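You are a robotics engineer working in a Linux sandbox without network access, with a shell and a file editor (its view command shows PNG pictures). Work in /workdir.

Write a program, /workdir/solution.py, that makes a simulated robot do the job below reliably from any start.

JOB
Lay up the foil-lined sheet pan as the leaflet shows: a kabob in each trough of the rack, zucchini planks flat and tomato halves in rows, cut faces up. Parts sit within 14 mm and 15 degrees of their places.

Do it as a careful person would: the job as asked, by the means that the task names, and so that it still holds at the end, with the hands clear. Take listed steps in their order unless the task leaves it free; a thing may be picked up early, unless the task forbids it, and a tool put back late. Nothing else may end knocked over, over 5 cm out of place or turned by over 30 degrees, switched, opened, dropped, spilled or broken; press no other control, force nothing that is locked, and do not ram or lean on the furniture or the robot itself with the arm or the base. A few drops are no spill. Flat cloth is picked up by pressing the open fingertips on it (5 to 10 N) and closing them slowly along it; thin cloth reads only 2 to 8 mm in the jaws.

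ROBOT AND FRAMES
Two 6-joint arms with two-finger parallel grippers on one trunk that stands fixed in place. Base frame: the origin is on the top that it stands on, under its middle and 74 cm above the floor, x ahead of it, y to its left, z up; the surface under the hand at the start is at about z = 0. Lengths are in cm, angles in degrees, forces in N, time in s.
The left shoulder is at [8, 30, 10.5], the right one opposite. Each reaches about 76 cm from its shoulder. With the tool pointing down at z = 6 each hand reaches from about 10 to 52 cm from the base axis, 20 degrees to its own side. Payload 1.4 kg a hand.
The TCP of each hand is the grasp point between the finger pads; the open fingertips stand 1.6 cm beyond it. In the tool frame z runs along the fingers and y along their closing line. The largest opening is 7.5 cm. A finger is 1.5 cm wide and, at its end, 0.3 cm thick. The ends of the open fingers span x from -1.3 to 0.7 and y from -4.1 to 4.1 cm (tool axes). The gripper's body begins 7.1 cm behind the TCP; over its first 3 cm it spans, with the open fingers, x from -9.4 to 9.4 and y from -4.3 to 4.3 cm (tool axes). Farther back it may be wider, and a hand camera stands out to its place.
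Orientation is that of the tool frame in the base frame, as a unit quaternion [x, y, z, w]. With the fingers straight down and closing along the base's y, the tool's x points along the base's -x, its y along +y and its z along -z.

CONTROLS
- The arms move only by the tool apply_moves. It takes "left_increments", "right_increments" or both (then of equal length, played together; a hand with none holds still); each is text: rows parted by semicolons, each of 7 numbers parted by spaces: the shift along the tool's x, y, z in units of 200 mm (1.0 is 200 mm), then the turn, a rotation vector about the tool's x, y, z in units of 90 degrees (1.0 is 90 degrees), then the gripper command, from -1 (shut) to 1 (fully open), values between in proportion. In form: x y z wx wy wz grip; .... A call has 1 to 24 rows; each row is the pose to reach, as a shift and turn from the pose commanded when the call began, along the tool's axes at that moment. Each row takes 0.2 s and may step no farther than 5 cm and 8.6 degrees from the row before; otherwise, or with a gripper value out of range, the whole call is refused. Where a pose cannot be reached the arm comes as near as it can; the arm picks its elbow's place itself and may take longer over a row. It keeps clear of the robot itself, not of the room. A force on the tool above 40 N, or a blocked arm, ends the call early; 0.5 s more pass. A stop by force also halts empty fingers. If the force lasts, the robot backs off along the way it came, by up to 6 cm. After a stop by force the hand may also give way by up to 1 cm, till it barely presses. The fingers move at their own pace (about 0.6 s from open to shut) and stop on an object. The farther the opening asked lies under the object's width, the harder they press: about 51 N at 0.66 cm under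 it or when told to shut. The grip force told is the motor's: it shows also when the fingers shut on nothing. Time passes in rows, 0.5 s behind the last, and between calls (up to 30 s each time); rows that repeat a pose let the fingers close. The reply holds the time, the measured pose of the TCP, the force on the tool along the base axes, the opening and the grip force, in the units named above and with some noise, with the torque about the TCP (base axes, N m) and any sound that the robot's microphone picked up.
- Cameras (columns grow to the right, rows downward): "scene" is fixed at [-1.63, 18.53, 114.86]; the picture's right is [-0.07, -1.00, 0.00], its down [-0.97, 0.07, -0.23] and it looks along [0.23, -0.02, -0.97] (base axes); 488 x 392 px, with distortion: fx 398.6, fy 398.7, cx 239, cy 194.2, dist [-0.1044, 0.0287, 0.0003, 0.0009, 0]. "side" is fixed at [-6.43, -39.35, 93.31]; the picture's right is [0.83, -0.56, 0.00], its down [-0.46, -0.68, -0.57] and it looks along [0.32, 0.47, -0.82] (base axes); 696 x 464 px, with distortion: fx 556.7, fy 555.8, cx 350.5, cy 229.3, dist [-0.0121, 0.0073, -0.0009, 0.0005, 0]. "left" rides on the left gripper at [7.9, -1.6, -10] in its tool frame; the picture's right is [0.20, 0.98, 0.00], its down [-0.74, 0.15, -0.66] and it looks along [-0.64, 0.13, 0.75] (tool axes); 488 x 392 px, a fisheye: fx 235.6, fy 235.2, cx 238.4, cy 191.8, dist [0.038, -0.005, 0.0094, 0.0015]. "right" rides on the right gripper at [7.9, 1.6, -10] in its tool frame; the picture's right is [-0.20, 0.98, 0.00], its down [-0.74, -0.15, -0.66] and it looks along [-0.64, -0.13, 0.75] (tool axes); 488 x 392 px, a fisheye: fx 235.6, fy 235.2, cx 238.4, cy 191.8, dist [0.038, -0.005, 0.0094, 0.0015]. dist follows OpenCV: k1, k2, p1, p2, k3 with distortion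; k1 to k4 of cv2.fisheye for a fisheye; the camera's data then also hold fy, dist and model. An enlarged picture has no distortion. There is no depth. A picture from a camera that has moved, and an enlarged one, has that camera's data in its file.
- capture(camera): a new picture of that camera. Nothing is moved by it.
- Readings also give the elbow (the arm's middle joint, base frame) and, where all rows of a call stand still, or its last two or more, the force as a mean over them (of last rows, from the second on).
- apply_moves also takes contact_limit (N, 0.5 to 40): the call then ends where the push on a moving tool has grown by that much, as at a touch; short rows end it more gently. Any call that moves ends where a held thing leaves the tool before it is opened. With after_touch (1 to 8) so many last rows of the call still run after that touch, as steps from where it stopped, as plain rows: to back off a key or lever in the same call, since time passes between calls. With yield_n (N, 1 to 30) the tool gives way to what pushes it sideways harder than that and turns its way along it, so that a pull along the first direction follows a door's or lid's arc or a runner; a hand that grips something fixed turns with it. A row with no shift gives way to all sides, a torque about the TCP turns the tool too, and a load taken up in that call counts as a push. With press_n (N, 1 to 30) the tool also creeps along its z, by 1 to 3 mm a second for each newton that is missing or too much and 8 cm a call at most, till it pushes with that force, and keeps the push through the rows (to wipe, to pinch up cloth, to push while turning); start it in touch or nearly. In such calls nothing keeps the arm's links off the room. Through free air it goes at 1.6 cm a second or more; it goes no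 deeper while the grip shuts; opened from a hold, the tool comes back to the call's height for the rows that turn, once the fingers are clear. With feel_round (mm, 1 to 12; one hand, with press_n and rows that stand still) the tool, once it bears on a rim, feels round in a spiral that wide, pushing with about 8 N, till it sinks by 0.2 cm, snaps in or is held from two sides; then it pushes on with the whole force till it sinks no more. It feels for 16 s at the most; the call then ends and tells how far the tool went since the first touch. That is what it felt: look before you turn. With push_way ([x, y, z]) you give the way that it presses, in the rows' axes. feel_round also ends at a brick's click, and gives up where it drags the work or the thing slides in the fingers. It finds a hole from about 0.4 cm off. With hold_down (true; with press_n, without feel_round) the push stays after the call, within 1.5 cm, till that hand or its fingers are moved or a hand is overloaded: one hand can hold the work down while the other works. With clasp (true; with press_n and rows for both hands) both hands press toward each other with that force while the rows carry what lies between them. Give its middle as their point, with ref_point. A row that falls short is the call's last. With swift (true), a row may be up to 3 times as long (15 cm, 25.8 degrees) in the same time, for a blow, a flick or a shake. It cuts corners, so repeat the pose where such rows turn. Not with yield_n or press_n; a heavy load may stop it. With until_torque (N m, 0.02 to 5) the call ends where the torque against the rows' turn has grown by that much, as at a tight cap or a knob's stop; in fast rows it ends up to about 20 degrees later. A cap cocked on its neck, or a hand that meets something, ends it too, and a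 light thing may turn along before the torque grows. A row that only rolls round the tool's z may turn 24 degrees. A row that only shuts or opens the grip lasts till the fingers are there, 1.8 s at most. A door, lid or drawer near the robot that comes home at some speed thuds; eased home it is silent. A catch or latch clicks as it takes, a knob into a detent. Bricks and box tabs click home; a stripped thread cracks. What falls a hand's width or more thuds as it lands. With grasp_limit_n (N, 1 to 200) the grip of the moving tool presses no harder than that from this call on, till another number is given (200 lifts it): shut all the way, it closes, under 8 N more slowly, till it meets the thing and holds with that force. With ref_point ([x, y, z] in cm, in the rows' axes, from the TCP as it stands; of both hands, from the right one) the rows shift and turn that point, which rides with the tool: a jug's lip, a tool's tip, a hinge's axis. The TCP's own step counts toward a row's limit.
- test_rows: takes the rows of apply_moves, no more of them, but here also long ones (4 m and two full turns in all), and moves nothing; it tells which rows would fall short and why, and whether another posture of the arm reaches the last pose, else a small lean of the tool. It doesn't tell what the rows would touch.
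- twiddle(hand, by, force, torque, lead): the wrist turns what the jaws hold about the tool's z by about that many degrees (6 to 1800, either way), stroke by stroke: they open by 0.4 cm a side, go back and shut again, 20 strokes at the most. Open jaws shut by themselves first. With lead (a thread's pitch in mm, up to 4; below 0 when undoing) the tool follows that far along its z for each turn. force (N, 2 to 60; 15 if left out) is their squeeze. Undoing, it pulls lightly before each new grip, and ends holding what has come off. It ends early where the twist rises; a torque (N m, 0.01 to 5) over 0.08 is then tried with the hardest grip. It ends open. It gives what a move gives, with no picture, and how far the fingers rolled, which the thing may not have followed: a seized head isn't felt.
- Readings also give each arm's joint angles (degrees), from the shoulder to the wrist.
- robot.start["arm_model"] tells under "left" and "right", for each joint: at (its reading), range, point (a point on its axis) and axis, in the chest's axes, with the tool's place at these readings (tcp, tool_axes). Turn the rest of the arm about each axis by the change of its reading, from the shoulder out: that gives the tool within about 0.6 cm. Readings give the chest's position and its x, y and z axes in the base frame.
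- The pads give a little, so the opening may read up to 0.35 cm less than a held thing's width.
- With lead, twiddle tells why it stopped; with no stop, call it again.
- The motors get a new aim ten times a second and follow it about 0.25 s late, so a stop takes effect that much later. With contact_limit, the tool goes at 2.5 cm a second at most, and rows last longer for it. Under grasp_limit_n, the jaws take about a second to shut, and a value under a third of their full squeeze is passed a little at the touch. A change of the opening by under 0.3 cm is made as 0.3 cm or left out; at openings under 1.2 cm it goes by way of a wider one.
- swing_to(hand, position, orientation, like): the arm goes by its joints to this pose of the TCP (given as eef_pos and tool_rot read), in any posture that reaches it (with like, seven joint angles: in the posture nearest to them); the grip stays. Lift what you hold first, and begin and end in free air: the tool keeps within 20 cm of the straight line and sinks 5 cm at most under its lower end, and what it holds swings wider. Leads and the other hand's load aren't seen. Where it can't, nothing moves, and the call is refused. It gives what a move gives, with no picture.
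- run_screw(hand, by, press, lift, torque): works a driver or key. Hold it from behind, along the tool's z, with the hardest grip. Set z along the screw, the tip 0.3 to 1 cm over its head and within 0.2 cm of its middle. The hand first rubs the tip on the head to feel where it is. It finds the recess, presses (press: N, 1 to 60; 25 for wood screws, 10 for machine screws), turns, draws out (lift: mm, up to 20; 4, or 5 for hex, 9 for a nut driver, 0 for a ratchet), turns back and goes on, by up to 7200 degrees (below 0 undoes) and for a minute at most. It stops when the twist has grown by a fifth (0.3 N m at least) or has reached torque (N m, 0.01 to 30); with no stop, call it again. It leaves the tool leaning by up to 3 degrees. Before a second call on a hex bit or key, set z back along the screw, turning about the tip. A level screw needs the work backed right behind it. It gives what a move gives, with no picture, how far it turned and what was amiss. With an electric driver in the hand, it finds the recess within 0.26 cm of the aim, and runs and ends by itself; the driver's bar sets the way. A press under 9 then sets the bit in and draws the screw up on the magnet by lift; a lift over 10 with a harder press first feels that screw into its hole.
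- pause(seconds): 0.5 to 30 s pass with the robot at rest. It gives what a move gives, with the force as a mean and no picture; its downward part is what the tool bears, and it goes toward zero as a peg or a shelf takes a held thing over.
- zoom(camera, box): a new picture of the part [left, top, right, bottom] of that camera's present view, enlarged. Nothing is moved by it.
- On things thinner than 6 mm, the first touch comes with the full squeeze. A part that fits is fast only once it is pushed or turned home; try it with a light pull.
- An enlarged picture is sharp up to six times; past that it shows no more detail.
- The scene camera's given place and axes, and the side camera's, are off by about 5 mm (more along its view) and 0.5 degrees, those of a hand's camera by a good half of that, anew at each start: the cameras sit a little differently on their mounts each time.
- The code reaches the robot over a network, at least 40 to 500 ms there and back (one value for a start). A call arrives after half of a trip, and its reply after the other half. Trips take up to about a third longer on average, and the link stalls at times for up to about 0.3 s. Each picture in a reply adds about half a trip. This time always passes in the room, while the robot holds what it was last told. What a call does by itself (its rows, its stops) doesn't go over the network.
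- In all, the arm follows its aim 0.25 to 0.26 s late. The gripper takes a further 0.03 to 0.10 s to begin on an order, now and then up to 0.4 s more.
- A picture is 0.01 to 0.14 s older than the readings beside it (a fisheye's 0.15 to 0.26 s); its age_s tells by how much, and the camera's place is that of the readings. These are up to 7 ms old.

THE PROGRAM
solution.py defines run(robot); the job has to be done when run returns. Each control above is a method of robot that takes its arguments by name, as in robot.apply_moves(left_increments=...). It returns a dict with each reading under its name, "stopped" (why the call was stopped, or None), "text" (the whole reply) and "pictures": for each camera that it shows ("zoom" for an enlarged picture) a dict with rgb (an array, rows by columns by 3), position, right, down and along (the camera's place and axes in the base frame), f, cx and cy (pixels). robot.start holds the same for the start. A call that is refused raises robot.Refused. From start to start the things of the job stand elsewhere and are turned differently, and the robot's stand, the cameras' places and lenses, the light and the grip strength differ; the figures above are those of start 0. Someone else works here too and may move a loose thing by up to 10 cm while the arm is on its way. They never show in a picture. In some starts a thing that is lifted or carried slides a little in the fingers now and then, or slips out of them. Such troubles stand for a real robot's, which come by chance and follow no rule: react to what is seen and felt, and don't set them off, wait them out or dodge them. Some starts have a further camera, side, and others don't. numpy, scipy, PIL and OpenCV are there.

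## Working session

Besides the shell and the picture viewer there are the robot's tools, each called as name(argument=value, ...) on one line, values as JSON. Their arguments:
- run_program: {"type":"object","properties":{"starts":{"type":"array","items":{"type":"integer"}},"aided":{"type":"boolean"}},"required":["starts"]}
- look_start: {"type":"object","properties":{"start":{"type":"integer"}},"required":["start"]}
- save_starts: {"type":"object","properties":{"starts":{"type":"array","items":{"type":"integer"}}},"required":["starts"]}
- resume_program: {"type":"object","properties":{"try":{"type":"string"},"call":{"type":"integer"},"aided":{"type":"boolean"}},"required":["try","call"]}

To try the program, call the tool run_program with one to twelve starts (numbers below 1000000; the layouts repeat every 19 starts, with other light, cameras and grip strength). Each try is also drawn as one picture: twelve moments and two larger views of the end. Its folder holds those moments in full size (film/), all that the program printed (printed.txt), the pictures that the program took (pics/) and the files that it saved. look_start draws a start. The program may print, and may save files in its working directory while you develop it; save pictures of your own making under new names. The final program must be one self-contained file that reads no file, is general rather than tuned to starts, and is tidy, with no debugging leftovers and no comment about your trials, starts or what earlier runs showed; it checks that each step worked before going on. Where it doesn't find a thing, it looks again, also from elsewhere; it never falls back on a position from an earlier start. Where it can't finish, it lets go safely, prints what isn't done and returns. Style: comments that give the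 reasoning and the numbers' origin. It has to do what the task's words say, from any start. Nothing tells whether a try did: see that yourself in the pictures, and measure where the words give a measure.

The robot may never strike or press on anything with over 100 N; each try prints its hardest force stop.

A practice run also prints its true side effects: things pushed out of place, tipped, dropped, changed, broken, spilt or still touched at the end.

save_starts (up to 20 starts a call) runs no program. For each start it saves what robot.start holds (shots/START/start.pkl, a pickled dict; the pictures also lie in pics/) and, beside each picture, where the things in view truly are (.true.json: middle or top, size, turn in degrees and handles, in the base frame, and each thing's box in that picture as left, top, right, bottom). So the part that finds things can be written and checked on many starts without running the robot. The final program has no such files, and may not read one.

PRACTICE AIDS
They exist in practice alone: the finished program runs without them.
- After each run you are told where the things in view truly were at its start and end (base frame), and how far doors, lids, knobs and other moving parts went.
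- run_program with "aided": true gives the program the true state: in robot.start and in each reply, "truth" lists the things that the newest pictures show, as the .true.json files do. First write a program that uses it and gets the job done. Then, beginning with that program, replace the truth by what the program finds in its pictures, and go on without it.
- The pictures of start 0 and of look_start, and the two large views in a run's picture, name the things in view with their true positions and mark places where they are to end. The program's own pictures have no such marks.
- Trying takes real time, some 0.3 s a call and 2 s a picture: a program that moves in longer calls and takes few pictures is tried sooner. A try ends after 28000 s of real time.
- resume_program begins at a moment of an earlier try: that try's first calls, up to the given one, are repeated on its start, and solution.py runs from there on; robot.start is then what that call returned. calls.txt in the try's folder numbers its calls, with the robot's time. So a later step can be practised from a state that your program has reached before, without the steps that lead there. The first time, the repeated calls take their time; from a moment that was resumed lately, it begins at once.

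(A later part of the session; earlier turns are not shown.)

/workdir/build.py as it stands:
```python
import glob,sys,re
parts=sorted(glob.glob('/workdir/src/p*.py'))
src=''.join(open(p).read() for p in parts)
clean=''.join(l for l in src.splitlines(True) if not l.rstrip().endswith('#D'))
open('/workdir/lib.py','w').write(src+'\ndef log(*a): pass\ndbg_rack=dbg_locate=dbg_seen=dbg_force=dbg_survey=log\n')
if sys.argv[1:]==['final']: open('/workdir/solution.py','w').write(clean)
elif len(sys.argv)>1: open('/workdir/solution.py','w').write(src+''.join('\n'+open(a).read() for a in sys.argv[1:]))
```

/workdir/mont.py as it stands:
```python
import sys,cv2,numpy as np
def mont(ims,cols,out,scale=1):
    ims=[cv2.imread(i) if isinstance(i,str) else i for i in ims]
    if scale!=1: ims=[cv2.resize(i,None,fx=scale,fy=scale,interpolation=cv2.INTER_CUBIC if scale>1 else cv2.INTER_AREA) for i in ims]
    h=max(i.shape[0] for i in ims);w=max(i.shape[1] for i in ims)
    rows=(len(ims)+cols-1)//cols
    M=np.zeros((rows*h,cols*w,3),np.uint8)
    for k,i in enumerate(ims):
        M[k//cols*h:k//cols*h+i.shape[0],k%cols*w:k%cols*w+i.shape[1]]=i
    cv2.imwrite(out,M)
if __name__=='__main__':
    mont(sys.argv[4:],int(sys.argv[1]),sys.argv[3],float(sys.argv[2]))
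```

```bash
cd /workdir && cat src/p3*.py
```

```text
# ---------------------------------------------------------------- finding things

class Chart:
    """A raster over the counter as far as the arms reach; rows run along x, columns along y."""
    LOW, HIGH = np.array([-16., -76.]), np.array([80., 88.])

    def __init__(self, cell, low=LOW, high=HIGH):
        self.cell, self.low = cell, np.array(low, float)
        self.shape = tuple(np.ceil((np.array(high) - self.low) / cell).astype(int))

    def place(self, index):
        return self.low + np.array(index) * self.cell

    def index(self, points):
        return np.clip(np.round((points[..., :2] - self.low) / self.cell).astype(int), 0, np.array(self.shape) - 1)

    def points(self, z):
        return np.dstack([self.place(np.indices(self.shape).transpose(1, 2, 0)), np.full(self.shape, z)])

    def paint(self, points):
        mask = np.zeros(self.shape, np.uint8)
        corners = np.round((points[:, 1::-1] - self.low[::-1]) / self.cell * 8).astype(np.int32)
        cv2.fillConvexPoly(mask, cv2.convexHull(corners), 1, shift=3)
        return mask > 0

    def disc(self, radius):
        n = int(radius / self.cell + .5)
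        return cv2.getStructuringElement(cv2.MORPH_ELLIPSE, (2 * n + 1, 2 * n + 1))

    def mosaic(self, views, names, z):
        """The views' maps laid on the plane at height z, each cell from the view it is deepest in,
        and which cells are seen at all."""
        points, depth = self.points(z), np.zeros(self.shape)
        out = {name: np.zeros(self.shape, np.float32) for name in names}
        for view in views:
            uv = view.project(points)
            margin = view.margin(uv) * (sample(view.free, uv) > .99)
            take = margin > depth
            depth[take] = margin[take]
            for name in names:
                out[name][take] = sample(view.maps[name], uv)[take]
        return out, depth > 0

    def match(self, image, pattern, radius, yaws):
        """Best score and yaw per cell for a pattern (x, y -> weights) that is turned through the yaws."""
        n = int(radius / self.cell)
        x, y = np.mgrid[-n:n + 1, -n:n + 1] * self.cell
        best, best_yaw = np.full(self.shape, -9, np.float32), np.zeros(self.shape)
        for yaw in yaws:
            c, s = np.cos(np.radians(yaw)), np.sin(np.radians(yaw))
            score = cv2.filter2D(image, -1, pattern(c * x + s * y, c * y - s * x).astype(np.float32),
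                                 borderType=cv2.BORDER_CONSTANT)
            best_yaw[score > best] = yaw
            best = np.maximum(best, score)
        return best, best_yaw

    def peaks(self, score, yaws, least, apart, most):
        score = score.copy()
        for _ in range(most):
            i = np.unravel_index(score.argmax(), self.shape)
            if score[i] < least:
                return
            yield self.place(i), yaws[i]
            cv2.circle(score, (int(i[1]), int(i[0])), int(apart / self.cell), -9, -1)


def box_pattern(a, b, radius, inner, outer, weight=1.):
    """A rounded box: the mean over a band inside its edge, less that over a band outside."""
    def pattern(x, y):
        x, y = np.abs(x) - a + radius, np.abs(y) - b + radius
        d = np.hypot(np.maximum(x, 0), np.maximum(y, 0)) + np.minimum(np.maximum(x, y), 0) - radius
        inside, outside = (d > inner[0]) & (d < inner[1]), (d > outer[0]) & (d < outer[1])
        return inside / inside.sum() - weight * outside / outside.sum()
    return pattern


def clearest(views, thing):
    """The view that holds the thing deepest inside its frame."""
    return max(views, key=lambda view: np.sort(view.margin(view.project(thing.hull())))[len(HULL[thing.kind]) // 8])


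def settle(views, thing, shift=.6, degrees=5):
    """The thing, slid and turned on its support to suit the picture, and its outline's support."""
    view = clearest(views, thing)
    cov = spread([shift, shift, .01], [.01, .01, degrees])
    thing = thing.moved(fit(view, [thing], thing.p, cov, (5, 4, 3, 2, 1.5))[0], thing.p)
    support, seen = view.support(thing)
    return thing, support * min(1, seen / .6)


def find_trays(views):
    """The pan by its glittering rim, and the platters as large pale shapes on the wood."""
    chart = Chart(.5)
    maps = chart.mosaic(views, ['pale', 'foil', 'glitter'], 1.5)[0]
    maps['foil'] = (maps['foil'] + maps['glitter']) / 2                 # a platter is pale too
    found = []
    for kind, pattern, radius, yaws, count in (
            ('pan', box_pattern(12.3, 17.2, 1.8, (-1.6, -.2), (.4, 1.8)), 24, range(-44, 45, 3), 1),
            ('platter', box_pattern(11.5, 14.5, 1.8, (-1.8, -.3), (.3, 1.8)), 21, range(0, 180, 3), 2)):
        score, best_yaw = chart.match(maps[COLOUR[kind]], pattern, radius, yaws)
        for pan in found:
            # The platters stand beside the pan. The pale wall behind it would pass for one.
            away = (chart.points(0) - pan.p)[..., :2]
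            score[(norm(away) < 13) | (away[..., 0] > 17)] = 0
        for xy, yaw in chart.peaks(score, best_yaw, .35, 18, count):
            found.append(settle(views, Thing(kind, [*xy, HALF_HEIGHT[kind]], about(2, yaw)), .8, 2)[0])
    return found


def leaflet_pattern(x, y):
    """The foot of the card: pale above its front edge, wood before it and beside its corners."""
    inside = (x > .3) & (x < 2) & (np.abs(y) < 20.5)
    before = (x < -.3) & (x > -2) & (np.abs(y) < 20.5)
    beside = (x > -.3) & (x < 2) & (np.abs(y) > 21.8) & (np.abs(y) < 25)
    return inside / inside.sum() - .7 * before / before.sum() - .3 * beside / beside.sum()


def find_leaflet(views, pan, share):
    """The leaflet in a list, if about that share of its foot is seen.

    It stands right behind the pan. Elsewhere, the wall or a tray on a shelf would pass for it.
    """
    chart, views = Chart(.5), [view.masked(pan.hull()) for view in views]
    score, yaws = chart.match(chart.mosaic(views, ['pale'], .3)[0]['pale'], leaflet_pattern, 26, range(-20, 21, 2))
    behind, beside, _ = np.moveaxis(chart.points(0) - pan.p, -1, 0)
    score[(behind < 13) | (behind > 33) | (np.abs(beside) > 18)] = 0
    return [settle(views, Thing('leaflet', [*xy, 0], about(2, yaw)), .8, 2)[0]
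            for xy, yaw in chart.peaks(score, yaws, share, 18, 1)]


def floor_at(things, points, inset=0.):
    """Height of what a thing would rest on: the counter, a platter, the pan or their rims (less the inset)."""
    z = np.zeros(points.shape[:-1])
    for thing in things:
        if thing.kind in TRAYS:
            a, b, floor, rim, slope = TRAYS[thing.kind]
            q = np.abs(thing.local(points))
            inside = np.minimum(a - q[..., 0], b - q[..., 1])
            z = np.maximum(z, (inside > inset) * (floor + (rim - floor) * (1 - ramp(inside, *slope))))
    return z


SLOPES = grid(*[np.linspace(-.4, .4, 41)] * 2)


def rest(things, kind, xy, yaw):
    """A thing of that kind lying there, as low as it can: tilted where an edge holds up one end."""
    thing = Thing(kind, [*xy, 0], about(2, yaw))
    under = UNDERSIDE[kind]
    points = under @ thing.R.T + thing.p
    z = floor_at(things, points, .4)                    # what overlaps a rim by less is more likely beside it
    for rack in things:
        if rack.kind == 'rack' and kind != 'rack':
            x, y, _ = np.abs(rack.local(points)).T
            top = np.where(np.abs(y[:, None] - ROWS).min(1) < .8, TROUGH_Z, RIM_Z - .1)
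            z = np.where((x < 6.3) & (y < 8.7), rack.p[2] + np.where(x > 5.85, 1.3, top), z)
    slopes = SLOPES if np.ptp(z) > .02 else np.zeros((1, 2))
    heights = (z - under[:, 2] - slopes @ under[:, :2].T).max(1)
    best = (heights + .3 * norm(slopes)).argmin()       # in doubt, level
    return Thing(kind, [*xy, heights[best]], thing.R @ turn([slopes[best, 1], -slopes[best, 0], 0]))


def rack_cues(light, red, high_light, high_red, cell):
    """Maps of the signs that the rack's middle is at a cell, its troughs running down the rows.

    Bright streaks in the troughs are straight edges just like the rims, and stronger. So it also
    counts that the troughs are streaked and smooth (or hold kabobs) and the gaps between them are
    not, and that the end plates end where they should.
    """
    def cells(length):
        return int(length / cell) | 1

    def slope(image):
        return cv2.Sobel(image, -1, 1, 0, ksize=1) / cell

    def soften(strength, half):
        return strength / (strength + half)

    def mean_at(image, rows, columns, width=0):
        image = cv2.blur(image, (cells(width), 1))
        return np.mean([np.roll(image, (-round(r / cell), -round(c / cell)), (0, 1)) for r in rows for c in columns], 0)

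    straight = np.abs(cv2.blur(slope(light), (1, cells(10))))
    sharp = cv2.dilate(np.maximum(straight - cv2.blur(straight, (cells(.7), 1)), 0), np.ones((1, cells(.25))))
    crinkles = soften(np.abs(cv2.GaussianBlur(slope(light.T).T, (0, 0), .1 / cell)), .2)
    rough = cv2.blur(crinkles * (1 - red), (1, cells(9)))
    plates = soften(cv2.dilate(np.abs(cv2.blur(slope(high_light.T).T, (cells(2.2), 1))), np.ones((cells(.4), 1))), .4)
    streaks = np.maximum(soften(straight, .4), cv2.blur(high_red, (1, cells(9))))
    gaps = (-9.4, -4.72, 0, 4.72, 9.4)
    return np.array([mean_at(soften(sharp, .2), [0], np.r_[ROWS - RIM_HALF, ROWS + RIM_HALF]),
                     mean_at(streaks, [0], ROWS, 2.8), mean_at(streaks, [0], gaps, 1.1),
                     mean_at(rough, [0], ROWS, 2.5), mean_at(rough, [0], gaps, 1.3),
                     mean_at(plates, (-6.05, 6.05), (-8.2, -4.7, 0, 4.7, 8.2)),
                     mean_at(plates, (-6.05, 6.05), (-10.9, 10.9))])


RACK_WEIGHTS = np.array([1, 1, -1, -2, 1.5, 1, -.5], np.float32)


def find_rack(views, fixtures, chart, yaws, expected=None):
    """The rack within the chart, and how well it matches. In doubt it is where it is expected."""
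    # At the height of the troughs' rims, and at that of the kabobs and the end plates' upper edges.
    maps = [image for z in (2.05, 3.05) for image in chart.mosaic(views, ['light', 'red'], z)[0].values()]
    size = int(np.hypot(*chart.shape))
    found = []
    for yaw in yaws:
        M = cv2.getRotationMatrix2D((chart.shape[1] / 2, chart.shape[0] / 2), -yaw, 1)
        M[:, 2] += (size - np.array(chart.shape[::-1])) / 2
        turned = [cv2.warpAffine(image, M, (size, size), borderMode=cv2.BORDER_REPLICATE) for image in maps]
        score = np.tensordot(RACK_WEIGHTS, rack_cues(*turned, chart.cell), 1)
        if expected is not None:
            away = norm(np.indices(score.shape).T - M @ [*chart.index(expected.p)[::-1], 1]) * chart.cell
            score += .25 * np.exp(-(away / .55) ** 2 - ((yaw - expected.yaw) / 2.5) ** 2)
        _, best, _, at = cv2.minMaxLoc(score)
        found.append((best, chart.place((cv2.invertAffineTransform(M) @ [*at, 1])[::-1]), yaw))
    best, xy, yaw = max(found, key=lambda item: item[0])
    return settle(views, rest(fixtures, 'rack', xy, yaw), .15, 1)[0], best


def find_food(views, fixtures, credible):
    """Every credible kabob, plank and tomato in sight, and the points that the red-checked towel covers.

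    A plank is found by its cut face: seen at a slant, a row of whole planks is one green patch.
    """
    chart, eye = Chart(.25), views[0].P
    for card in fixtures:
        if card.kind == 'leaflet':                      # it hides things, and its drawings have the food's colours
            views = [view.masked(card.hull()) for view in views]
    maps, seen = chart.mosaic(views, ['red', 'flesh'], 2.)
    candidates = []
    for kind, shape, pattern, yaws in (
            ('tomato', 'tomato', box_pattern(2.4, 2.4, 2.4, (-9, -.4), (.5, 1.1), .7), [0]),
            ('kabob', 'kabob', box_pattern(5.2, 1.55, 1.55, (-9, -.3), (.4, 1.), .7), range(0, 180, 10)),
            ('plank', 'face', box_pattern(4.5, 1.75, .3, (-9, -.3), (.3, .9), .7), range(0, 180, 10))):
        image = maps[COLOUR[shape]]
        guesses = list(chart.peaks(*chart.match(image, pattern, 7, yaws), .3, 3.2, 14))
        # Seen at a slant, a kabob on the rack runs together with its mirror image; so each trough is tried too.
        guesses += [((rack.p + y * rack.R[:, 1])[:2], rack.yaw) for rack in fixtures for y in ROWS
                    if (kind, rack.kind) == ('kabob', 'rack')]
        for xy, yaw in guesses:
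            if norm(xy - eye[:2]) > 2 * eye[2]:         # seen too flatly to be trusted
                continue
            thing = rest(fixtures, kind, xy, yaw)
            thing, support = settle(views, Thing(shape, thing.p, thing.R))
            on_chart = eye + (thing.p - eye) * (eye[2] - 2) / (eye[2] - thing.hull()[:, 2].mean())
            area = chart.paint(on_chart + (thing.hull() - thing.p) * .85)
            thing = rest(fixtures, kind, thing.p[:2], thing.yaw)
            thing.quality = support * image[area].sum() / max(seen[area].sum(), .4 * area.sum(), 1)
            candidates.append(thing)
    food, taken = [], np.zeros(chart.shape, bool)
    for thing in sorted(filter(credible, candidates), key=lambda thing: -thing.quality):
        area = chart.paint(thing.hull())
        if taken[area].mean() < .4:
            food.append(thing)
            taken |= area
    beside = cv2.dilate(taken.astype(np.uint8), chart.disc(2.5)) > 0
    for pan in fixtures:
        if pan.kind == 'pan':                           # the foil mirrors what lies on it
            beside |= chart.paint(pan.hull())
    red = cv2.morphologyEx(((maps['red'] > .6) & ~beside).astype(np.uint8), cv2.MORPH_OPEN, chart.disc(.5))
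    count, labels, stats, _ = cv2.connectedComponentsWithStats(cv2.morphologyEx(red, cv2.MORPH_CLOSE, chart.disc(2)))
    large = [i for i in range(1, count) if stats[i, cv2.CC_STAT_AREA] * chart.cell ** 2 > 60]
    return food, chart.points(0)[np.isin(labels, large) & ~beside]
```

```bash
cd /workdir && cat src/p4*.py
```

```text
# ---------------------------------------------------------------- the arms

# Measures of an arm, from robot.start["arm_model"]: the foot's axis, the links from the shoulder
# out, the TCP's offset from the roll axis, and the elbow's reading when the arm is straight.
FOOT_AXIS = {'left': np.array([6., 30., 10.5]), 'right': np.array([6., -30., 10.5])}
SHOULDER, UPPER, FORE, WRIST, HAND, TCP_OFFSET, STRAIGHT = 2., 26.4, 25.22, 7.39, 16.65, 4.39, 13.77
DOWN = np.diag([-1., 1., -1.])
OPEN, TIP = 7.5, 1.6
MIDDLE = np.array([35., 10., 0.])       # of the work, roughly


def tool_axes(yaw, tilt=0, lean=0):
    """The tool pointing down, its camera behind it as seen along yaw. Tilt swings the fingers
    forward, lean swings them to the side."""
    return about(2, yaw) @ about(0, lean) @ about(1, -tilt) @ DOWN


def tool_angles(R):
    yaw, lean, tilt = Rotation.from_matrix(R @ DOWN).as_euler('ZXY', degrees=True)
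    return yaw, -tilt, lean


def posture(side, p, R):
    """For a tool pose: the six joint angles, and a point on each joint's axis with its direction.

    A pose that is too far away gives the straight arm.
    """
    wrist = p - HAND * R[:, 2] - TCP_OFFSET * R[:, 0]
    x, y, z = wrist - FOOT_AXIS[side]
    azimuth = heading((x, y))
    plane = about(2, azimuth)
    local = plane.T @ R
    pitch = np.arctan2(local[0, 2], local[2, 2]) % (2 * np.pi)
    r, h = np.hypot(x, y) - SHOULDER - WRIST * np.sin(pitch), z - WRIST * np.cos(pitch)
    bend = np.arccos(np.clip((r * r + h * h - UPPER ** 2 - FORE ** 2) / (2 * UPPER * FORE), -1, 1))
    lift = np.arctan2(r, h) - np.arctan2(FORE * np.sin(bend), UPPER + FORE * np.cos(bend))
    level = np.array([np.cos(pitch), 0, -np.sin(pitch)])
    roll = np.arctan2(level @ local[:, 1], level @ local[:, 0])
    angles = np.degrees([lift, bend, pitch - lift - bend, np.arcsin(np.clip(local[1, 2], -1, 1)), roll])
    a = np.array([np.pi / 2, lift, lift + bend, pitch - np.pi / 2])
    links = np.c_[np.sin(a), np.zeros(4), np.cos(a)] @ plane.T
    points = FOOT_AXIS[side] + np.cumsum(links[:3] * [[SHOULDER], [UPPER], [FORE]], 0)
    return (np.r_[azimuth, angles + [0, STRAIGHT, -STRAIGHT, 0, 0]],
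            np.vstack([FOOT_AXIS[side], points, wrist, wrist]),
            np.array([UP, plane[:, 1], plane[:, 1], plane[:, 1], links[3], R[:, 2]]))


# The joints' ranges less about 4 degrees; the elbow also keeps from straightening.
JOINT_LOW, JOINT_HIGH = np.array([-144, -80, 21, -85, -82, -114]), np.array([144, 112, 168, 85, 82, 114])


def error_basis(side, p, R):
    """How the tool's true pose departs from its reading, per unit of each likely cause.

    The causes: an offset at each joint, a sag at four of them in step with the hand's weight, a
    shift of the camera on its mount, and a shift and turn of the scene camera's frame.
    """
    _, points, axes = posture(side, p, R)
    joints = np.c_[np.cross(axes, p - points), axes]
    weight = (np.cross(p - 12 * R[:, 2] - 4 * R[:, 0] - points, -UP) * axes).sum(1) / 30
    frame = np.c_[np.cross(np.eye(3), p - MIDDLE), np.eye(3)]
    return np.vstack([joints, (joints * weight[:, None])[1:5], np.c_[R.T, np.zeros((3, 3))], np.eye(6)[:3], frame]).T


def cause_sizes(eye):
    """How large each cause is apt to be. The scene camera's aim is off by about 0.4 degrees each
    way, which shifts the counter the more, the farther and flatter it is seen."""
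    shift = np.radians(.4) * norm(eye - MIDDLE) ** 2 / eye[2]
    return np.r_[np.radians([1, 1, 1, 2, 2, 2, .7, .7, .7, .7]), .3, .3, .3, shift, shift, .3, np.radians([.3, .3, .5])]


UNEXPLAINED = spread(.17, .6)       # what those causes leave over from one posture to the next


def grip_for(opening):
    return float(np.clip(2 * opening / OPEN - 1, -1, 1))


def finger_points(opening):
    """Points on both fingers (tool axes). Each level: z, x from and to, thickness."""
    levels = ((1.6, -.2, .7, .33), (.8, -.9, .7, .46), (0, -1.6, .7, .6), (-1.1, -2.4, .7, .85),
              (-2.5, -3.1, .7, 1.4), (-3.9, -3.7, .8, 1.9), (-5.3, -4.8, .9, 2.5))
    return np.array([[x, s * (opening / 2 + y), z] for z, low, high, thick in levels
                     for x in np.linspace(low, high, 4) for y in (0, thick) for s in (1, -1)])


@functools.lru_cache(None)
def finger_sweep(opening, width):
    """The same all the way as they close from the opening to the width."""
    return np.vstack([finger_points(gap) for gap in np.linspace(width, opening, 3)])


# The gripper's body, its camera and the wrist's motors (tool axes).
BODY = np.vstack([grid((-9.4, -7, -4.4, -2, .7), (-4.4, -2.2, 0, 2.2, 4.4), (-6.6, -10)),
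                  grid((3.5, 6.5, 9.4), (-3.4, 0, 3.4), (-8.3, -12)),
                  grid((-8.4, -4.4, -.4), (-4, 0, 4), (-14, -18))])


def pose_point(p, R):
    """A pose as a point in a space where 3 cm, or 20 degrees, make one unit."""
    return np.r_[p / 3, R.ravel() * 2]


class Stopped(Exception):
    """A move ended early: the hand met something, or lost what it held."""


class Hand:
    """One arm. Poses given to it and told by it are true ones, not readings."""

    def __init__(self, robot, side):
        self.robot, self.side = robot, side
        self.grip = 1.
        self.take(robot.start)
        sizes = cause_sizes(np.array(robot.start['pictures']['scene']['position']))
        self.information, self.evidence, self.causes = np.diag(sizes ** -2), np.zeros(len(sizes)), np.zeros(len(sizes))
        self.last_look = self.p, self.R, np.zeros(6)
        self.finger_shifts = []
        self.failures = np.zeros((0, 12))               # see pose_point

    def take(self, reply):
        self.p = np.array(reply[self.side + '_eef_pos'], float)
        self.R = Rotation.from_quat(reply[self.side + '_tool_rot']).as_matrix()
        self.width, self.force = reply[self.side + '_grip_width'], reply[self.side + '_gripper_force']
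        self.reply = reply                                                                     #D

    def error(self, p, R):
        """True pose less reading. Near the last look, what that look left unexplained counts too."""
        seen_p, seen_R, rest = self.last_look
        near = np.exp(-(norm(p - seen_p) / 15) ** 2 - ((R - seen_R) ** 2).sum() / .8)
        return error_basis(self.side, p, R) @ self.causes + near * rest

    def finger_shift(self):
        """Where the fingers are from where the camera's given mount would have them."""
        return np.median(self.finger_shifts, 0) if self.finger_shifts else np.zeros(3)

    def pose(self):
        error = self.error(self.p, self.R)
        R = turn(error[3:]) @ self.R
        return self.p + error[:3] + R @ self.finger_shift(), R

    def reading_for(self, p, R, rounds=2):
        p = p - R @ self.finger_shift()
        read_p, read_R = p, R
        for _ in range(rounds):
            error = self.error(read_p, read_R)
            read_p, read_R = p - error[:3], turn(-error[3:]) @ R
        return read_p, read_R

    def strain(self, p, R):
        """A cost for coming near the joints' limits; infinite if the pose is out of reach."""
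        angles = posture(self.side, *self.reading_for(p, R, 1))[0]
        room = np.minimum(angles - JOINT_LOW, JOINT_HIGH - angles)
        return np.inf if room.min() < 0 else (np.maximum(1 - room / [10, 10, 25, 6, 10, 10], 0) ** 2).sum()

    def distrust(self, p, R):
        self.failures = np.vstack([self.failures, pose_point(p, R)])

    def doubt(self, p, R):
        """A cost for being like the poses that failed, or that the robot would not go to."""
        return 1.5 * np.exp(-norm(self.failures - pose_point(p, R)) ** 2).sum()

    def station(self, azimuth, radius, z, tilt, yaw=0):
        """A pose by its place round the arm's foot; angles count outwards. The tool tilts away
        from the foot, since upright at such heights the wrist would be near its limit."""
        sign = 1 if self.side == 'left' else -1
        return (np.r_[FOOT_AXIS[self.side][:2] + radius * about(2, sign * azimuth)[:2, 0], z],
                about(2, sign * azimuth) @ about(1, -tilt) @ tool_axes(sign * yaw))

    def rows(self, readings, grip):
        rows, swing = [], np.zeros(3)
        for p, R in readings:
            short = turn_vector(self.R.T @ R)
            long = short * (1 - 2 * np.pi / (norm(short) + 1e-9))       # the same turn, the other way round
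            swing = min(short, long, key=lambda way: norm(way - swing))
            rows.append((*((p - self.p) @ self.R / 20), *(swing / (np.pi / 2)), grip))
        return {self.side + '_increments': '; '.join(' '.join(f'{value:.5f}' for value in row) for row in rows)}

    def would_reach(self, poses, opening):
        """Whether the robot, which keeps a margin from itself, would go through all the poses."""
        try:
            reply = self.robot.test_rows(**self.rows([self.reading_for(*pose) for pose in poses], grip_for(opening)))
        except self.robot.Refused:
            return False
        return not any('short' in key for key in reply)

    def send(self, readings, **options):
        try:
            reply = self.robot.apply_moves(**self.rows(readings, self.grip), **options)
        except self.robot.Refused as refusal:
            raise Stopped(f'a move was refused ({refusal})') from refusal
        self.take(reply)
        if reply['stopped']:
            raise Stopped(str(reply['stopped']).split('): ', 1)[-1].split(';')[0])

    def follow(self, poses, step=3.5, **options):
        """Moves through the poses, `step` cm or 1.8 times as many degrees a row.

        Rows count from the last command, which the soft arm misses by a little. Counting them
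        from the reading instead carries that miss over, so that it cancels.
        """
        goals = [self.reading_for(p, R) for p, R in poses]
        while goals:
            readings, (p, R) = [], (self.p, self.R)
            while goals and len(readings) < 23:
                shift, swing = goals[0][0] - p, turn_vector(R.T @ goals[0][1])
                count = np.ceil(max(norm(shift) / step, np.degrees(norm(swing)) / (1.8 * step), 1e-6))
                p, R = p + shift / count, R @ turn(swing / count)
                readings.append((p, R))
                if count == 1:
                    goals.pop(0)
            self.send(readings + readings[-1:], **options)

    def arrive(self, p, R, within, step=3.5, **options):
        """Moves straight to the pose, and again while the joints' friction leaves it short."""
        for _ in range(3):
            self.follow([(p, R)], step, **options)
            if norm(self.pose()[0] - p) < within:
                return
        if norm(self.pose()[0] - p) > .6:
            raise Stopped('the arm cannot get there')

    def jaws(self, opening, limit=200):
        """Sets the opening and the most force, and waits for the fingers, which at times start late."""
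        self.grip = grip_for(opening)
        with contextlib.suppress(Stopped):              # a soft thing that gives way may be told as lost
            self.send([(self.p, self.R)], grasp_limit_n=limit)
        if abs(self.width - opening) > .15:
            self.take(self.robot.pause(seconds=.6))

    def creep(self, width, wary):
        """Closes on a soft thing of about that width, with 1 to 5 N.

        A force limit is passed too far at the touch for that, and jaws that stall above the asked
        opening press on hard. So they halt a hair short of the thing and go on by their least
        step: 0.21 cm is made as 0.3, which leaves them just under what is asked. If wary, they
        give up when they meet resistance before that step, which would stall them.
        """
        aim = halt = width + .03
        for _ in range(4):                              # they land in steps of 0.1 cm; the nearest is wanted
            for ahead in (.7, .3, 0):
                self.jaws(aim + ahead)
            if abs(self.width - halt) < .055:
                break
            aim += np.clip(halt - self.width, -.04, .04)
        if wary and self.force > .6:
            raise Stopped('a finger has caught on something')
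        for _ in range(3):
            if self.force < 2.5:
                self.jaws(self.width - .21)
            if self.holds():
                break

    def holds(self):
        """Whether the jaws press on something. Empty, they read under 0.5 N; a light grip reads
        1.4 N, give or take 0.3, so a low reading is taken again."""
        for _ in range(2):
            if self.force > .7:
                return True
            self.take(self.robot.pause(seconds=.5))
        return self.force > .7

    def picture(self):
        """The hand camera's view in the tool's own frame, with the gripper masked out."""
        view = View(self.robot.capture(camera=self.side)['pictures'][self.side])
        view = view.placed((view.P - self.p) @ self.R, self.R.T @ view.R)
        if self.grip == 1 and len(self.finger_shifts) < 9:
            self.finger_shifts.append(best_fit(view, [Thing('fingers', np.zeros(3), np.eye(3))],
                                               np.zeros(3), spread(.3, .2), 4)[0][:3])
        fingers = finger_points(self.width) + self.finger_shift()
        rows, columns = np.indices(view.free.shape)
        hidden = (view.paint(fingers[::2]) | view.paint(fingers[1::2])
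                  | view.paint(grid((.8, -5), np.linspace(-5, 5, 5), (-5.6, -13)))
                  | (np.hypot(rows - view.c[1], columns - view.c[0]) > 272))       # the lens's dark corners
        view.free = 1 - cv2.dilate(hidden, np.ones((3, 3), np.uint8)).astype(np.float32)
        return view

    def in_room(self, view):
        """A view from picture(), placed where the camera is believed to be."""
        p, R = self.pose()
        return view.placed(p + R @ (view.P - self.finger_shift()), R @ view.R)

    def locate(self, view, things):
        """Corrects the hand's pose by where it sees the things, and learns from the correction."""
        basis = error_basis(self.side, self.p, self.R)
        cov = basis @ np.linalg.solve(self.information, basis.T) + UNEXPLAINED
        self.last_look = self.p, self.R, np.zeros(6)
        expected, p = basis @ self.causes, self.pose()[0]
        view = self.in_room(view)
        near = [thing for thing in things if norm(thing.p - view.P) < 48 and thing.kind != 'leaflet'
                and view.support(thing)[1] > .08]
        if not near:
            return False
        motion, seen, score = best_fit(view, near, p, cov, 12 if cov[:3, :3].trace() > .5 else 4)
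        if score < 25:                                  # a true fit scores 50 or so; is the hand farther off?
            wide = best_fit(view, near, p, cov + spread(.6, 1.5), 12)
            log('  wide', wide[0] * [1, 1, 1, 57, 57, 57], wide[2], 'against', score)          #D
            if wide[2] > score + 10:
                (motion, seen, score), cov = wide, cov + spread(.6, 1.5)
        dbg_locate(self, view, near, motion, p, score, cov)                                    #D
        if score < 4:                                   # about a dozen outline points that agree
            return False
        # Things that seem moved one way mean a hand that is off the other way.
        blur = np.linalg.inv(np.eye(6) + seen @ UNEXPLAINED)
        self.information += basis.T @ blur @ seen @ basis
        self.evidence += basis.T @ blur @ (seen @ expected - (seen + np.linalg.inv(cov)) @ motion)
        self.causes = np.linalg.solve(self.information, self.evidence)
        self.last_look = self.p, self.R, expected - motion - basis @ self.causes
        return True
```

```bash
cd /workdir && cat src/p5*.py
```

```text
# ---------------------------------------------------------------- planning

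class Relief:
    """How high everything on the counter stands, for keeping the hand clear of it."""

    def __init__(self, things, towel):
        self.chart = chart = Chart(.2)
        points = chart.points(0)
        z = floor_at(things, points)
        for thing in things:
            if thing.kind == 'leaflet':
                x, y, _ = np.moveaxis(thing.local(points), -1, 0)
                z[(x > 0) & (np.abs(y) < 21)] = np.minimum(x * 1.75 + .5, 27)[(x > 0) & (np.abs(y) < 21)]
                z[x > 20.5] = 99                        # it stands with its back to the wall
            elif thing.kind == 'rack':
                x, y, _ = np.moveaxis(thing.local(points), -1, 0)
                inside = (np.abs(x) < 6.2) & (np.abs(y) < 9.4)
                z[inside & (np.abs(y[..., None] - ROWS).min(-1) < 1.65)] = thing.p[2] + RIM_Z
                z[inside & (np.abs(x) > 5.9)] = thing.p[2] + 1.3
        for thing in things:
            if thing.kind in FOOD:
                area = chart.paint(thing.hull())
                z[area] = np.maximum(z[area], thing.hull()[:, 2].max())
        cloth = np.zeros(chart.shape, np.uint8)
        cloth[tuple(chart.index(towel).T)] = 1
        cloth = cv2.dilate(cloth, chart.disc(.8))       # the crumpled towel is 4 cm high, less at its hem
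        from_hem = chart.cell * cv2.distanceTransform(cloth, cv2.DIST_L2, 3)
        z = np.maximum(z, cloth * np.minimum(1.5 + 1.5 * from_hem, 4.5))
        # The robot's own base plates, feet and mast, and the wall to its right. That is 63 cm away
        # or more, which the scene camera's error may make 61.
        for foot in FOOT_AXIS.values():
            z[(np.abs(points[..., :2] - foot[:2]) < (4.5, 10.5)).all(-1)] = 3
            z[norm(points[..., :2] - foot[:2]) < 5.5] = 15
        z[norm(points) < 5] = 12
        z[points[..., 1] < min([-61] + [thing.p[1] - 13 for thing in things if thing.kind in FOOD])] = 99
        self.heights = {margin: cv2.dilate(z.astype(np.float32), chart.disc(margin)) for margin in (.2, .5, 1.3)}

    def room(self, points, margin):
        """How far each point is above all that lies within the margin of it."""
        return points[:, 2] - self.heights[margin][tuple(self.chart.index(points).T)]

    def body_room(self, side, p, R, margin=1.3):
        """The same for the gripper's body, the links, and the motor that juts out from the wrist."""
        _, (*_, elbow, forearm, wrist, _), axes = posture(side, p, R)
        links = np.array([(elbow + forearm) / 2, forearm, wrist])[:, None] + ring(4, -3)[::4]
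        motor = wrist + grid((8.5,), (-3, 3), (-3, 3)) @ [axes[4], axes[3], np.cross(axes[3], axes[4])]
        points = np.vstack([BODY @ R.T + p, *links, motor])
        # The mast's pole, 4 cm thick, leans backwards by 19 degrees from a height of 7 cm.
        from_pole = norm(points[:, :2] + np.outer(points[:, 2] - 7, (.35, 0))) - 2
        return np.minimum(self.room(points, margin), from_pole - margin)


def overlap(a, b, margin):
    """Whether two things come within the margin of each other, seen from above."""
    grown = (a.hull()[:, None] + ring(margin, 0)[::3]).reshape(-1, 3)
    outlines = [cv2.convexHull(points[:, :2].astype(np.float32)) for points in (grown, b.hull())]
    return cv2.intersectConvexConvex(*outlines)[0] > 0


def crowding(things, spot, margin):
    """The parts that lie on or near the spot; the rack that bears it does not count."""
    return [thing for thing in things if thing.kind in STEPS and overlap(spot, thing, margin)
            and not (thing.kind == 'rack' and spot.p[2] > thing.p[2] + .6)]


# Per kind: the width between the pads, the height above the middle at which they bear (the widest
# part), how far the fingertips may reach past that (best first), and the gaps to try beside it.
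GRIPS = {'rack': (3.5, RIM_Z, (1., .7, .45), (.38,)),
         'kabob': (3.1, 0., (.9, .6, .3), (1., .6, .3)),
         'plank': (3.7, .6, (1., .75, .5), (1., .6, .3)),
         'tomato': (4.8, .8, (1.2, .9, .6), (.9, .6, .3))}
TILTS = (0, -10, 10, 18, -20, 25, -30, 31, 36, 40, 44, 47)
LEANS = {'rack': (0,), 'kabob': (0, -8, 8, -15, 15, -22, 22, -28, 28, -33, 33),
         'plank': (0, -7, 7, -14, 14, -20, 20), 'tomato': (0, -7, 7, -13, 13)}
LIFT = 1.5
HOVER = 3.5         # the fingertips then clear any food that lies on the counter or a platter

# What must be the same where a thing is taken and where it is put down: the tool's tilt and lean,
# where it holds the thing (along and across, from its middle) and how deep the fingers reach.
Style = collections.namedtuple('Style', 'tilt lean along across depth')
# A hand's pose round a thing. With a skew, the closing jaws turn the thing by that angle. With no
# style, the closed fingertips stand beside it, to push it.
Grasp = collections.namedtuple('Grasp', 'cost hand style p R opening skew')
Plan = collections.namedtuple('Plan', 'cost thing take put place')


def back(R, height):
    """The shift backwards along the fingers that raises the tool by that height."""
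    return R[:, 2] * height / R[2, 2]


def grasps(hand, thing, relief, release=False, styles=None, stretch=False):
    """The cheapest grasp of each style for taking the thing, or for letting it go there.

    Upright is best; tilting and leaning the tool lengthens the reach. A kabob is round, so it may
    be put down with another lean than it was taken with; a tomato may be taken from any side.
    With stretch, a long thing may also be taken askew or near one end, and a tomato with a lean.
    """
    kind = thing.kind
    width, level, depths, gaps = GRIPS[kind]
    yaws = range(0, 360, 12) if kind == 'tomato' else (thing.yaw, thing.yaw + 180)
    holds = grid((0, -2.5, 2.5), ROWS[1:3]).tolist() if kind == 'rack' else [(0, 0)]        # its inner troughs
    leans, skews = LEANS[kind] if stretch or styles or kind != 'tomato' else (0,), (0,)
    if stretch and kind in ('kabob', 'plank'):
        holds, skews = [(x, 0) for x in (0, -1.5, 1.5, -2.8, 2.8)], (0, -18, 18, -32, 32)
    if styles is not None:
        holds = {(style.along, style.across) for style in styles}
    best = {}
    if norm(thing.p - FOOT_AXIS[hand.side]) > 73:
        return best
    for yaw, tilt, lean, hold, skew in itertools.product(yaws, TILTS, leans, holds, skews):
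        # Leaning, the higher finger must still reach well past the widest part of a flat thing.
        choices = [Style(tilt, 0 if kind == 'kabob' else lean, *hold, depth) for depth in depths
                   if kind == 'kabob' or depth - width / 2 * np.sin(np.radians(abs(lean))) > .35]
        choices = [style for style in choices if styles is None or style in styles]
        if not choices:
            continue
        R = tool_axes(yaw + skew, tilt, lean)
        centre = thing.p + thing.R @ about(2, yaw - thing.yaw) @ [*hold, level] - .1 * R[:, 0]
        # An empty hand comes and goes along its fingers; a load goes straight up and down.
        p = centre - (TIP - depths[0]) * R[:, 2]
        base = hand.strain(p, R)
        if base < np.inf:
            base += .4 * max(hand.strain(p + (HOVER + 1 if release else LIFT) * UP, R),
                             hand.strain(p + back(R, HOVER + 1), R))
        if base == np.inf:
            continue
        base += (hand.doubt(p, R) + (tilt / 30) ** 2 + (lean / (14 if kind == 'kabob' else 9)) ** 2
                 + (skew / 20) ** 2 + abs(hold[0]) / 1.5)
        # Askew, the thing is wider between the pads, and their own breadth (2.4) adds to that.
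        span = (width + 2.4 * np.sin(np.radians(abs(skew)))) / np.cos(np.radians(skew))
        for style in choices:
            p = centre - (TIP - style.depth) * R[:, 2]
            if relief.body_room(hand.side, p, R, .5).min() < .4:
                continue
            crowded = ramp(-relief.body_room(hand.side, p, R).min(), -1.5, 0)
            for gap in (.05,) if release else gaps:       # opening, a finger may brush a neighbour
                opening = min(span + 2 * gap, OPEN)
                points = finger_sweep(opening, width) @ R.T + p
                tight, roomy = relief.room(points, .2).min(), relief.room(points, .5).min()
                cost = (base + 1.5 * (depths[0] - style.depth) + (0 if release else 1.5 * (gaps[0] - gap) ** 2)
                        + 2 * max(.35 - tight, 0) + .6 * ramp(-roomy, -.3, .3) + crowded)
                if tight > .08 and (style not in best or cost < best[style].cost):
                    best[style] = Grasp(cost, hand, style, p, R, opening, skew)
    return best


def cheapest(by_style, count):
    return sorted(by_style, key=lambda style: by_style[style].cost)[:count]


def cheapest_first(options):
    return sorted(options, key=lambda option: option.cost)


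def least_cost(options):
    return min((option.cost for option in options), default=np.inf)


def lifted(thing):
    """The thing as it is let go: just above its seat, so that it is never pressed on it."""
    return Thing(thing.kind, thing.p + (.3 if thing.kind == 'kabob' else .15) * UP, thing.R)


def release_pose(held, grasp, place, relief):
    """The planned pose for letting go, corrected for how the thing truly lies in the fingers."""
    hand, goal = grasp.hand, lifted(place)
    yaw = 0 if held.kind == 'tomato' else wrap(place.yaw - heading(grasp.R @ held.R[:, 0]), 180)
    level = about(2, yaw) @ grasp.R
    axes = level @ held.R
    # A slant of a few degrees is within the error of measuring it; a kabob's roll does not matter.
    slant = np.cross(axes[:, 2], place.R[:, 2])
    if held.kind == 'kabob':
        slant = np.cross(axes[:, 0], place.R[:, 0]) * np.sign(axes[:, 0] @ place.R[:, 0])
    slant *= ramp(np.degrees(norm(slant)), *((1.5, 3) if held.kind == 'rack' else (4, 8)))
    for share in (1, .6, .3, 0):
        R = turn(share * slant) @ level
        p = goal.p - R @ held.p
        p[2] += goal.hull()[:, 2].min() - (held.hull() @ R.T + p)[:, 2].min()
        if (max(hand.strain(p, R), hand.strain(p + HOVER * UP, R)) < np.inf
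                and relief.body_room(hand.side, p, R, .5).min() > .3
                and relief.room(finger_points(hand.width + .1) @ R.T + p, .2).min() > 0):
            break
    return p, R


def free_spots(things, relief, thing, near):
    """Places off the pan, on flat ground, where the thing would have room all round; nearest first."""
    spots = grid(np.arange(14, 54, 2.5), np.arange(-45, 60, 2.5))
    round_it = rounded(*(HULL[thing.kind][:, :2].max(0) + .4), 1, 0)
    round_it = np.vstack([(round_it + np.roll(round_it, 1, 0)) / 2, round_it]) * np.array([.3, .65, 1])[:, None, None]
    for xy in spots[np.argsort(norm(spots - near[:2]))]:
        for yaw in (0,) if thing.kind == 'tomato' else (90, 0, 45, 135):
            spot = rest(things, thing.kind, xy, yaw)
            below = round_it.reshape(-1, 3) @ spot.R.T + spot.p - HALF_HEIGHT[thing.kind] * UP
            if (below[0, 2] < .45 and relief.room(below, 1.3).min() > -.05 and norm(spot.p - thing.p) > 3
                    and not any(pan.kind == 'pan' and overlap(spot, pan, .1) for pan in things)):
                yield spot


def plans(hands, things, relief, thing, place, suits=bool):
    """Ways to move the thing towards its place, best first.

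    What no hand can take and put in one go, or only awkwardly, is first set down within easy
    reach of the hand that suits its place. With no place given, it is just put out of the way,
    on a spot that `suits`.
    """
    def pairs(takes, puts, target, extra=0):
        both = [Plan(takes[style].cost + puts[style].cost + extra, thing, takes[style], puts[style], target)
                for style in takes if style in puts]
        # Of those that differ only in depth, the cheapest is enough.
        return list({plan.take.style._replace(depth=0): plan for plan in cheapest_first(both)[::-1]}.values())

    for stretch in (False, True):
        takes = {hand: grasps(hand, thing, relief, stretch=stretch) for hand in hands}
        easiest = min(least_cost(takes[hand].values()) for hand in hands)
        if easiest < 3:
            break
    if easiest == np.inf:
        return []
    found, near = [], thing.p
    if place is not None:
        puts = {hand: grasps(hand, lifted(place), relief, True) for hand in hands}
        found = [plan for hand in hands for plan in pairs(takes[hand], puts[hand], place)]
        finisher = min(hands, key=lambda hand: least_cost(puts[hand].values()))
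        if not puts[finisher]:
            return []
        away = thing.p - FOOT_AXIS[finisher.side]
        near = FOOT_AXIS[finisher.side] + 28 * away / norm(away)
    if least_cost(found) > easiest + 2:
        relays = []
        for spot in itertools.islice(filter(suits, free_spots(things, relief, thing, near)), 200):
            onward = 0
            if place is not None:
                again = grasps(finisher, spot, relief, False, cheapest(puts[finisher], 3))
                onward = 1.2 + least_cost(pairs(again, puts[finisher], place))
            for hand in hands if onward < np.inf else ():
                there = grasps(hand, lifted(spot), relief, True, cheapest(takes[hand], 4))
                relays += pairs(takes[hand], there, spot, onward)
            if len(relays) > 15:
                break
        found += relays
    return cheapest_first(found)


def nudges(hands, things, relief, thing):
    """Plans that push a long thing with the closed fingertips, to where it is easy to grasp.

    This frees one that lies so close along a rim that no finger gets in between. It is pushed
    sideways from above a low rim, or lengthwise to the rim's end; the flat finger keeps it straight.
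    """
    size, opening = HULL[thing.kind].max(0), .4
    for quarter in range(4):
        way = about(2, thing.yaw + 90 * quarter)[:, 0]
        for length in (2.5,) if quarter % 2 else np.arange(2.5, 18, 2.5):
            spot = rest(things, thing.kind, (thing.p + length * way)[:2], thing.yaw)
            if spot.p[2] > thing.p[2] + .05 or crowding(things, spot, .1):
                break
            onward = min(least_cost(grasps(hand, spot, relief).values()) for hand in hands)
            if onward >= 2:
                continue
            # The finger's face is 0.5 cm ahead of the TCP, and begins 0.8 cm behind the thing.
            along = np.linspace(0, length + .8, int(length) + 2) - size[quarter % 2] - 1.3
            for hand, yaw, tilt, z in itertools.product(hands, (90, -90), TILTS, (-.4, size[2] - .45)):
                R = tool_axes(heading(way) + yaw, tilt)
                path = thing.p + np.outer(along, way) + z * UP - R @ [.25, 0, TIP]
                cost = (1.5 + length / 4 + onward + z + (tilt / 30) ** 2 + hand.doubt(path[0], R)
                        + max(hand.strain(p, R) for p in (*path, *(path + back(R, HOVER)))))
                if cost < np.inf and all(relief.body_room(hand.side, p, R).min() > .3
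                                         and relief.room(finger_points(opening) @ R.T + p, .2).min() > .08
                                         for p in path):
                    yield Plan(cost, thing, *(Grasp(0, hand, None, p, R, opening, 0) for p in path[[0, -1]]), spot)


def thinned(poses, count):
    """That many of the poses, evenly spread and ending with the last."""
    return [poses[k * (len(poses) - 1) // count] for k in range(1, count + 1)]


def route(hand, start, goal, relief, opening, load=None):
    """Poses from start to goal, as low as will keep the fingers and their load (tool axes) clear.

    The hand swings round its arm's foot, which keeps the wrist within its range. At each end it
    may first rise, draw in or out, or step aside, to get clear of the leaflet, a wall or the mast.
    """
    foot, points, margin = FOOT_AXIS[hand.side], finger_points(opening), 2.
    if load is not None:
        # Food goes low, in case it slips. The rack may pull the wrist down by 1 cm, and a slant
        # of 3 degrees lowers its far end by 0.6 cm more.
        points, margin = np.vstack([points, load.hull()]), 2.6 if load.kind == 'rack' else 1.3

    def polar(p, R):
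        azimuth = heading(p - foot)
        yaw, tilt, lean = tool_angles(R)
        return np.array([azimuth, norm((p - foot)[:2]), p[2], wrap(yaw - azimuth), tilt, lean])

    def pose(azimuth, radius, z, yaw, tilt, lean):
        return np.r_[foot[:2] + radius * about(2, azimuth)[:2, 0], z], tool_axes(azimuth + yaw, tilt, lean)

    def room(p, R):
        return np.r_[relief.room(points @ R.T + p, 1.3) - margin, relief.body_room(hand.side, p, R) - 1]

    def leg(a, b, least=0, spared=0):
        change = np.abs(b - a)
        count = 1 + int(max(np.hypot(np.radians(change[0]) * max(a[1], b[1]), norm(change[1:3])) / 1.7,
                            (abs(b[0] + b[3] - a[0] - a[3]) + norm(change[4:])) / 3.2))
        for k in sorted(range(1, count + 1), key=lambda k: k * .618 % 1):       # scattered, to fail early
            p, R = pose(*(a + (b - a) * k / count))
            if (room(p, R) < least).any() or (k > spared and hand.strain(p, R) == np.inf):
                return None
        return [pose(*(a + (b - a) * k / count)) for k in range(count + 1)]

    ends = [polar(*start), polar(*goal)]

    @functools.lru_cache(None)
    def way_out(which, rise, radius, aside):
        end = ends[which]
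        radius = radius or end[1]
        # The tool may tilt less where it is drawn in or out, and the arm can rise only when it is.
        upright = min(radius / end[1], end[1] / radius) ** 2
        via = np.r_[end[0] + aside, radius, end[2] + rise, end[3], end[4:] * upright]
        if room(*pose(*via)).min() < 0:
            return None
        # Points that begin close to something may stay as close, but come no closer.
        least = np.minimum(room(*pose(*end)), 0) - .05
        for corner in (via, end + [0, 0, rise, 0, 0, 0], end + [aside, 0, rise, 0, 0, 0]):
            first = leg(end, corner, least, 1)
            onward = first and ([None] if corner is via else leg(corner, via, least))
            if onward:
                return via, first + onward[1:]
        return None

    def effort(which, rise, radius, aside):
        return rise + (1 + abs(radius - ends[which][1]) / 8 if radius else 0) + abs(aside) / 5

    options = list(itertools.product((0, 1, 2, 3.5, 5, 8), (0, 46, 38, 30, 23, 15.5), (0, -15, 15)))
    for first, last in sorted(itertools.product(options, options),
                              key=lambda two: effort(0, *two[0]) + effort(1, *two[1])):
        if way_out(0, *first) and way_out(1, *last):
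            (a, out), (b, home) = way_out(0, *first), way_out(1, *last)
            middle = leg(a, b)
            if middle:
                return out[1:] + middle[1:] + home[-2:0:-1] + [goal]
    return None
```

```bash
cd /workdir && python3 build.py >/dev/null; cmp solution.py final_v3.py; d=runs/089_start2029/pics; python3 - <<E
import cv2
from mont import mont
ims=[]
for n in "291_right 311_right 321_right 324_right 365_right 372_right 376_right 415_right 422_right 425_right 463_right 497_right 530_left 585_left".split():
    im=cv2.imread("$d/"+n+".png");cv2.putText(im,n,(6,20),0,.7,(0,255,255),2);ims.append(im)
mont(ims,4,'m.png',.9)
E
ls $d | grep zoom.png | cut -c1-3 | tr '\n' ' '; cat $d/000_scene.json
```

```text
007 008 009 010 011 012 013 046 047 048 049 050 051 052 074 089 090 091 092 093 094 095 117 132 133 134 135 136 137 138 159 171 172 173 174 175 176 177 205 206 207 208 209 210 211 228 242 243 244 245 246 247 248 268 281 282 283 284 285 286 287 301 302 303 304 305 306 307 323 338 339 340 341 342 343 344 350 351 352 353 354 355 375 388 389 390 391 392 393 394 400 401 402 403 404 405 436 437 438 439 440 441 442 447 448 449 450 451 452 471 472 473 474 475 476 477 482 483 484 485 486 487 505 506 507 508 509 510 511 515 516 517 518 519 520 541 542 543 545 546 547 548 552 553 554 555 556 557 564 565 566 567 568 569 572 573 574 575 576 577 593 594 595 596 597 598 601 602 603 604 605 606 {"position": [-42.53, 110.03, 134.67], "right": [-0.8454, -0.5341, 0.0], "down": [-0.3634, 0.5753, -0.7328], "along": [0.3914, -0.6195, -0.6804], "f": 477.5, "cx": 239.0, "cy": 194.2, "fy": 477.5, "dist": [-0.1044, 0.0287, 0.0003, 0.0009, 0], "model": "radial", "age_s": 0.053}
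```

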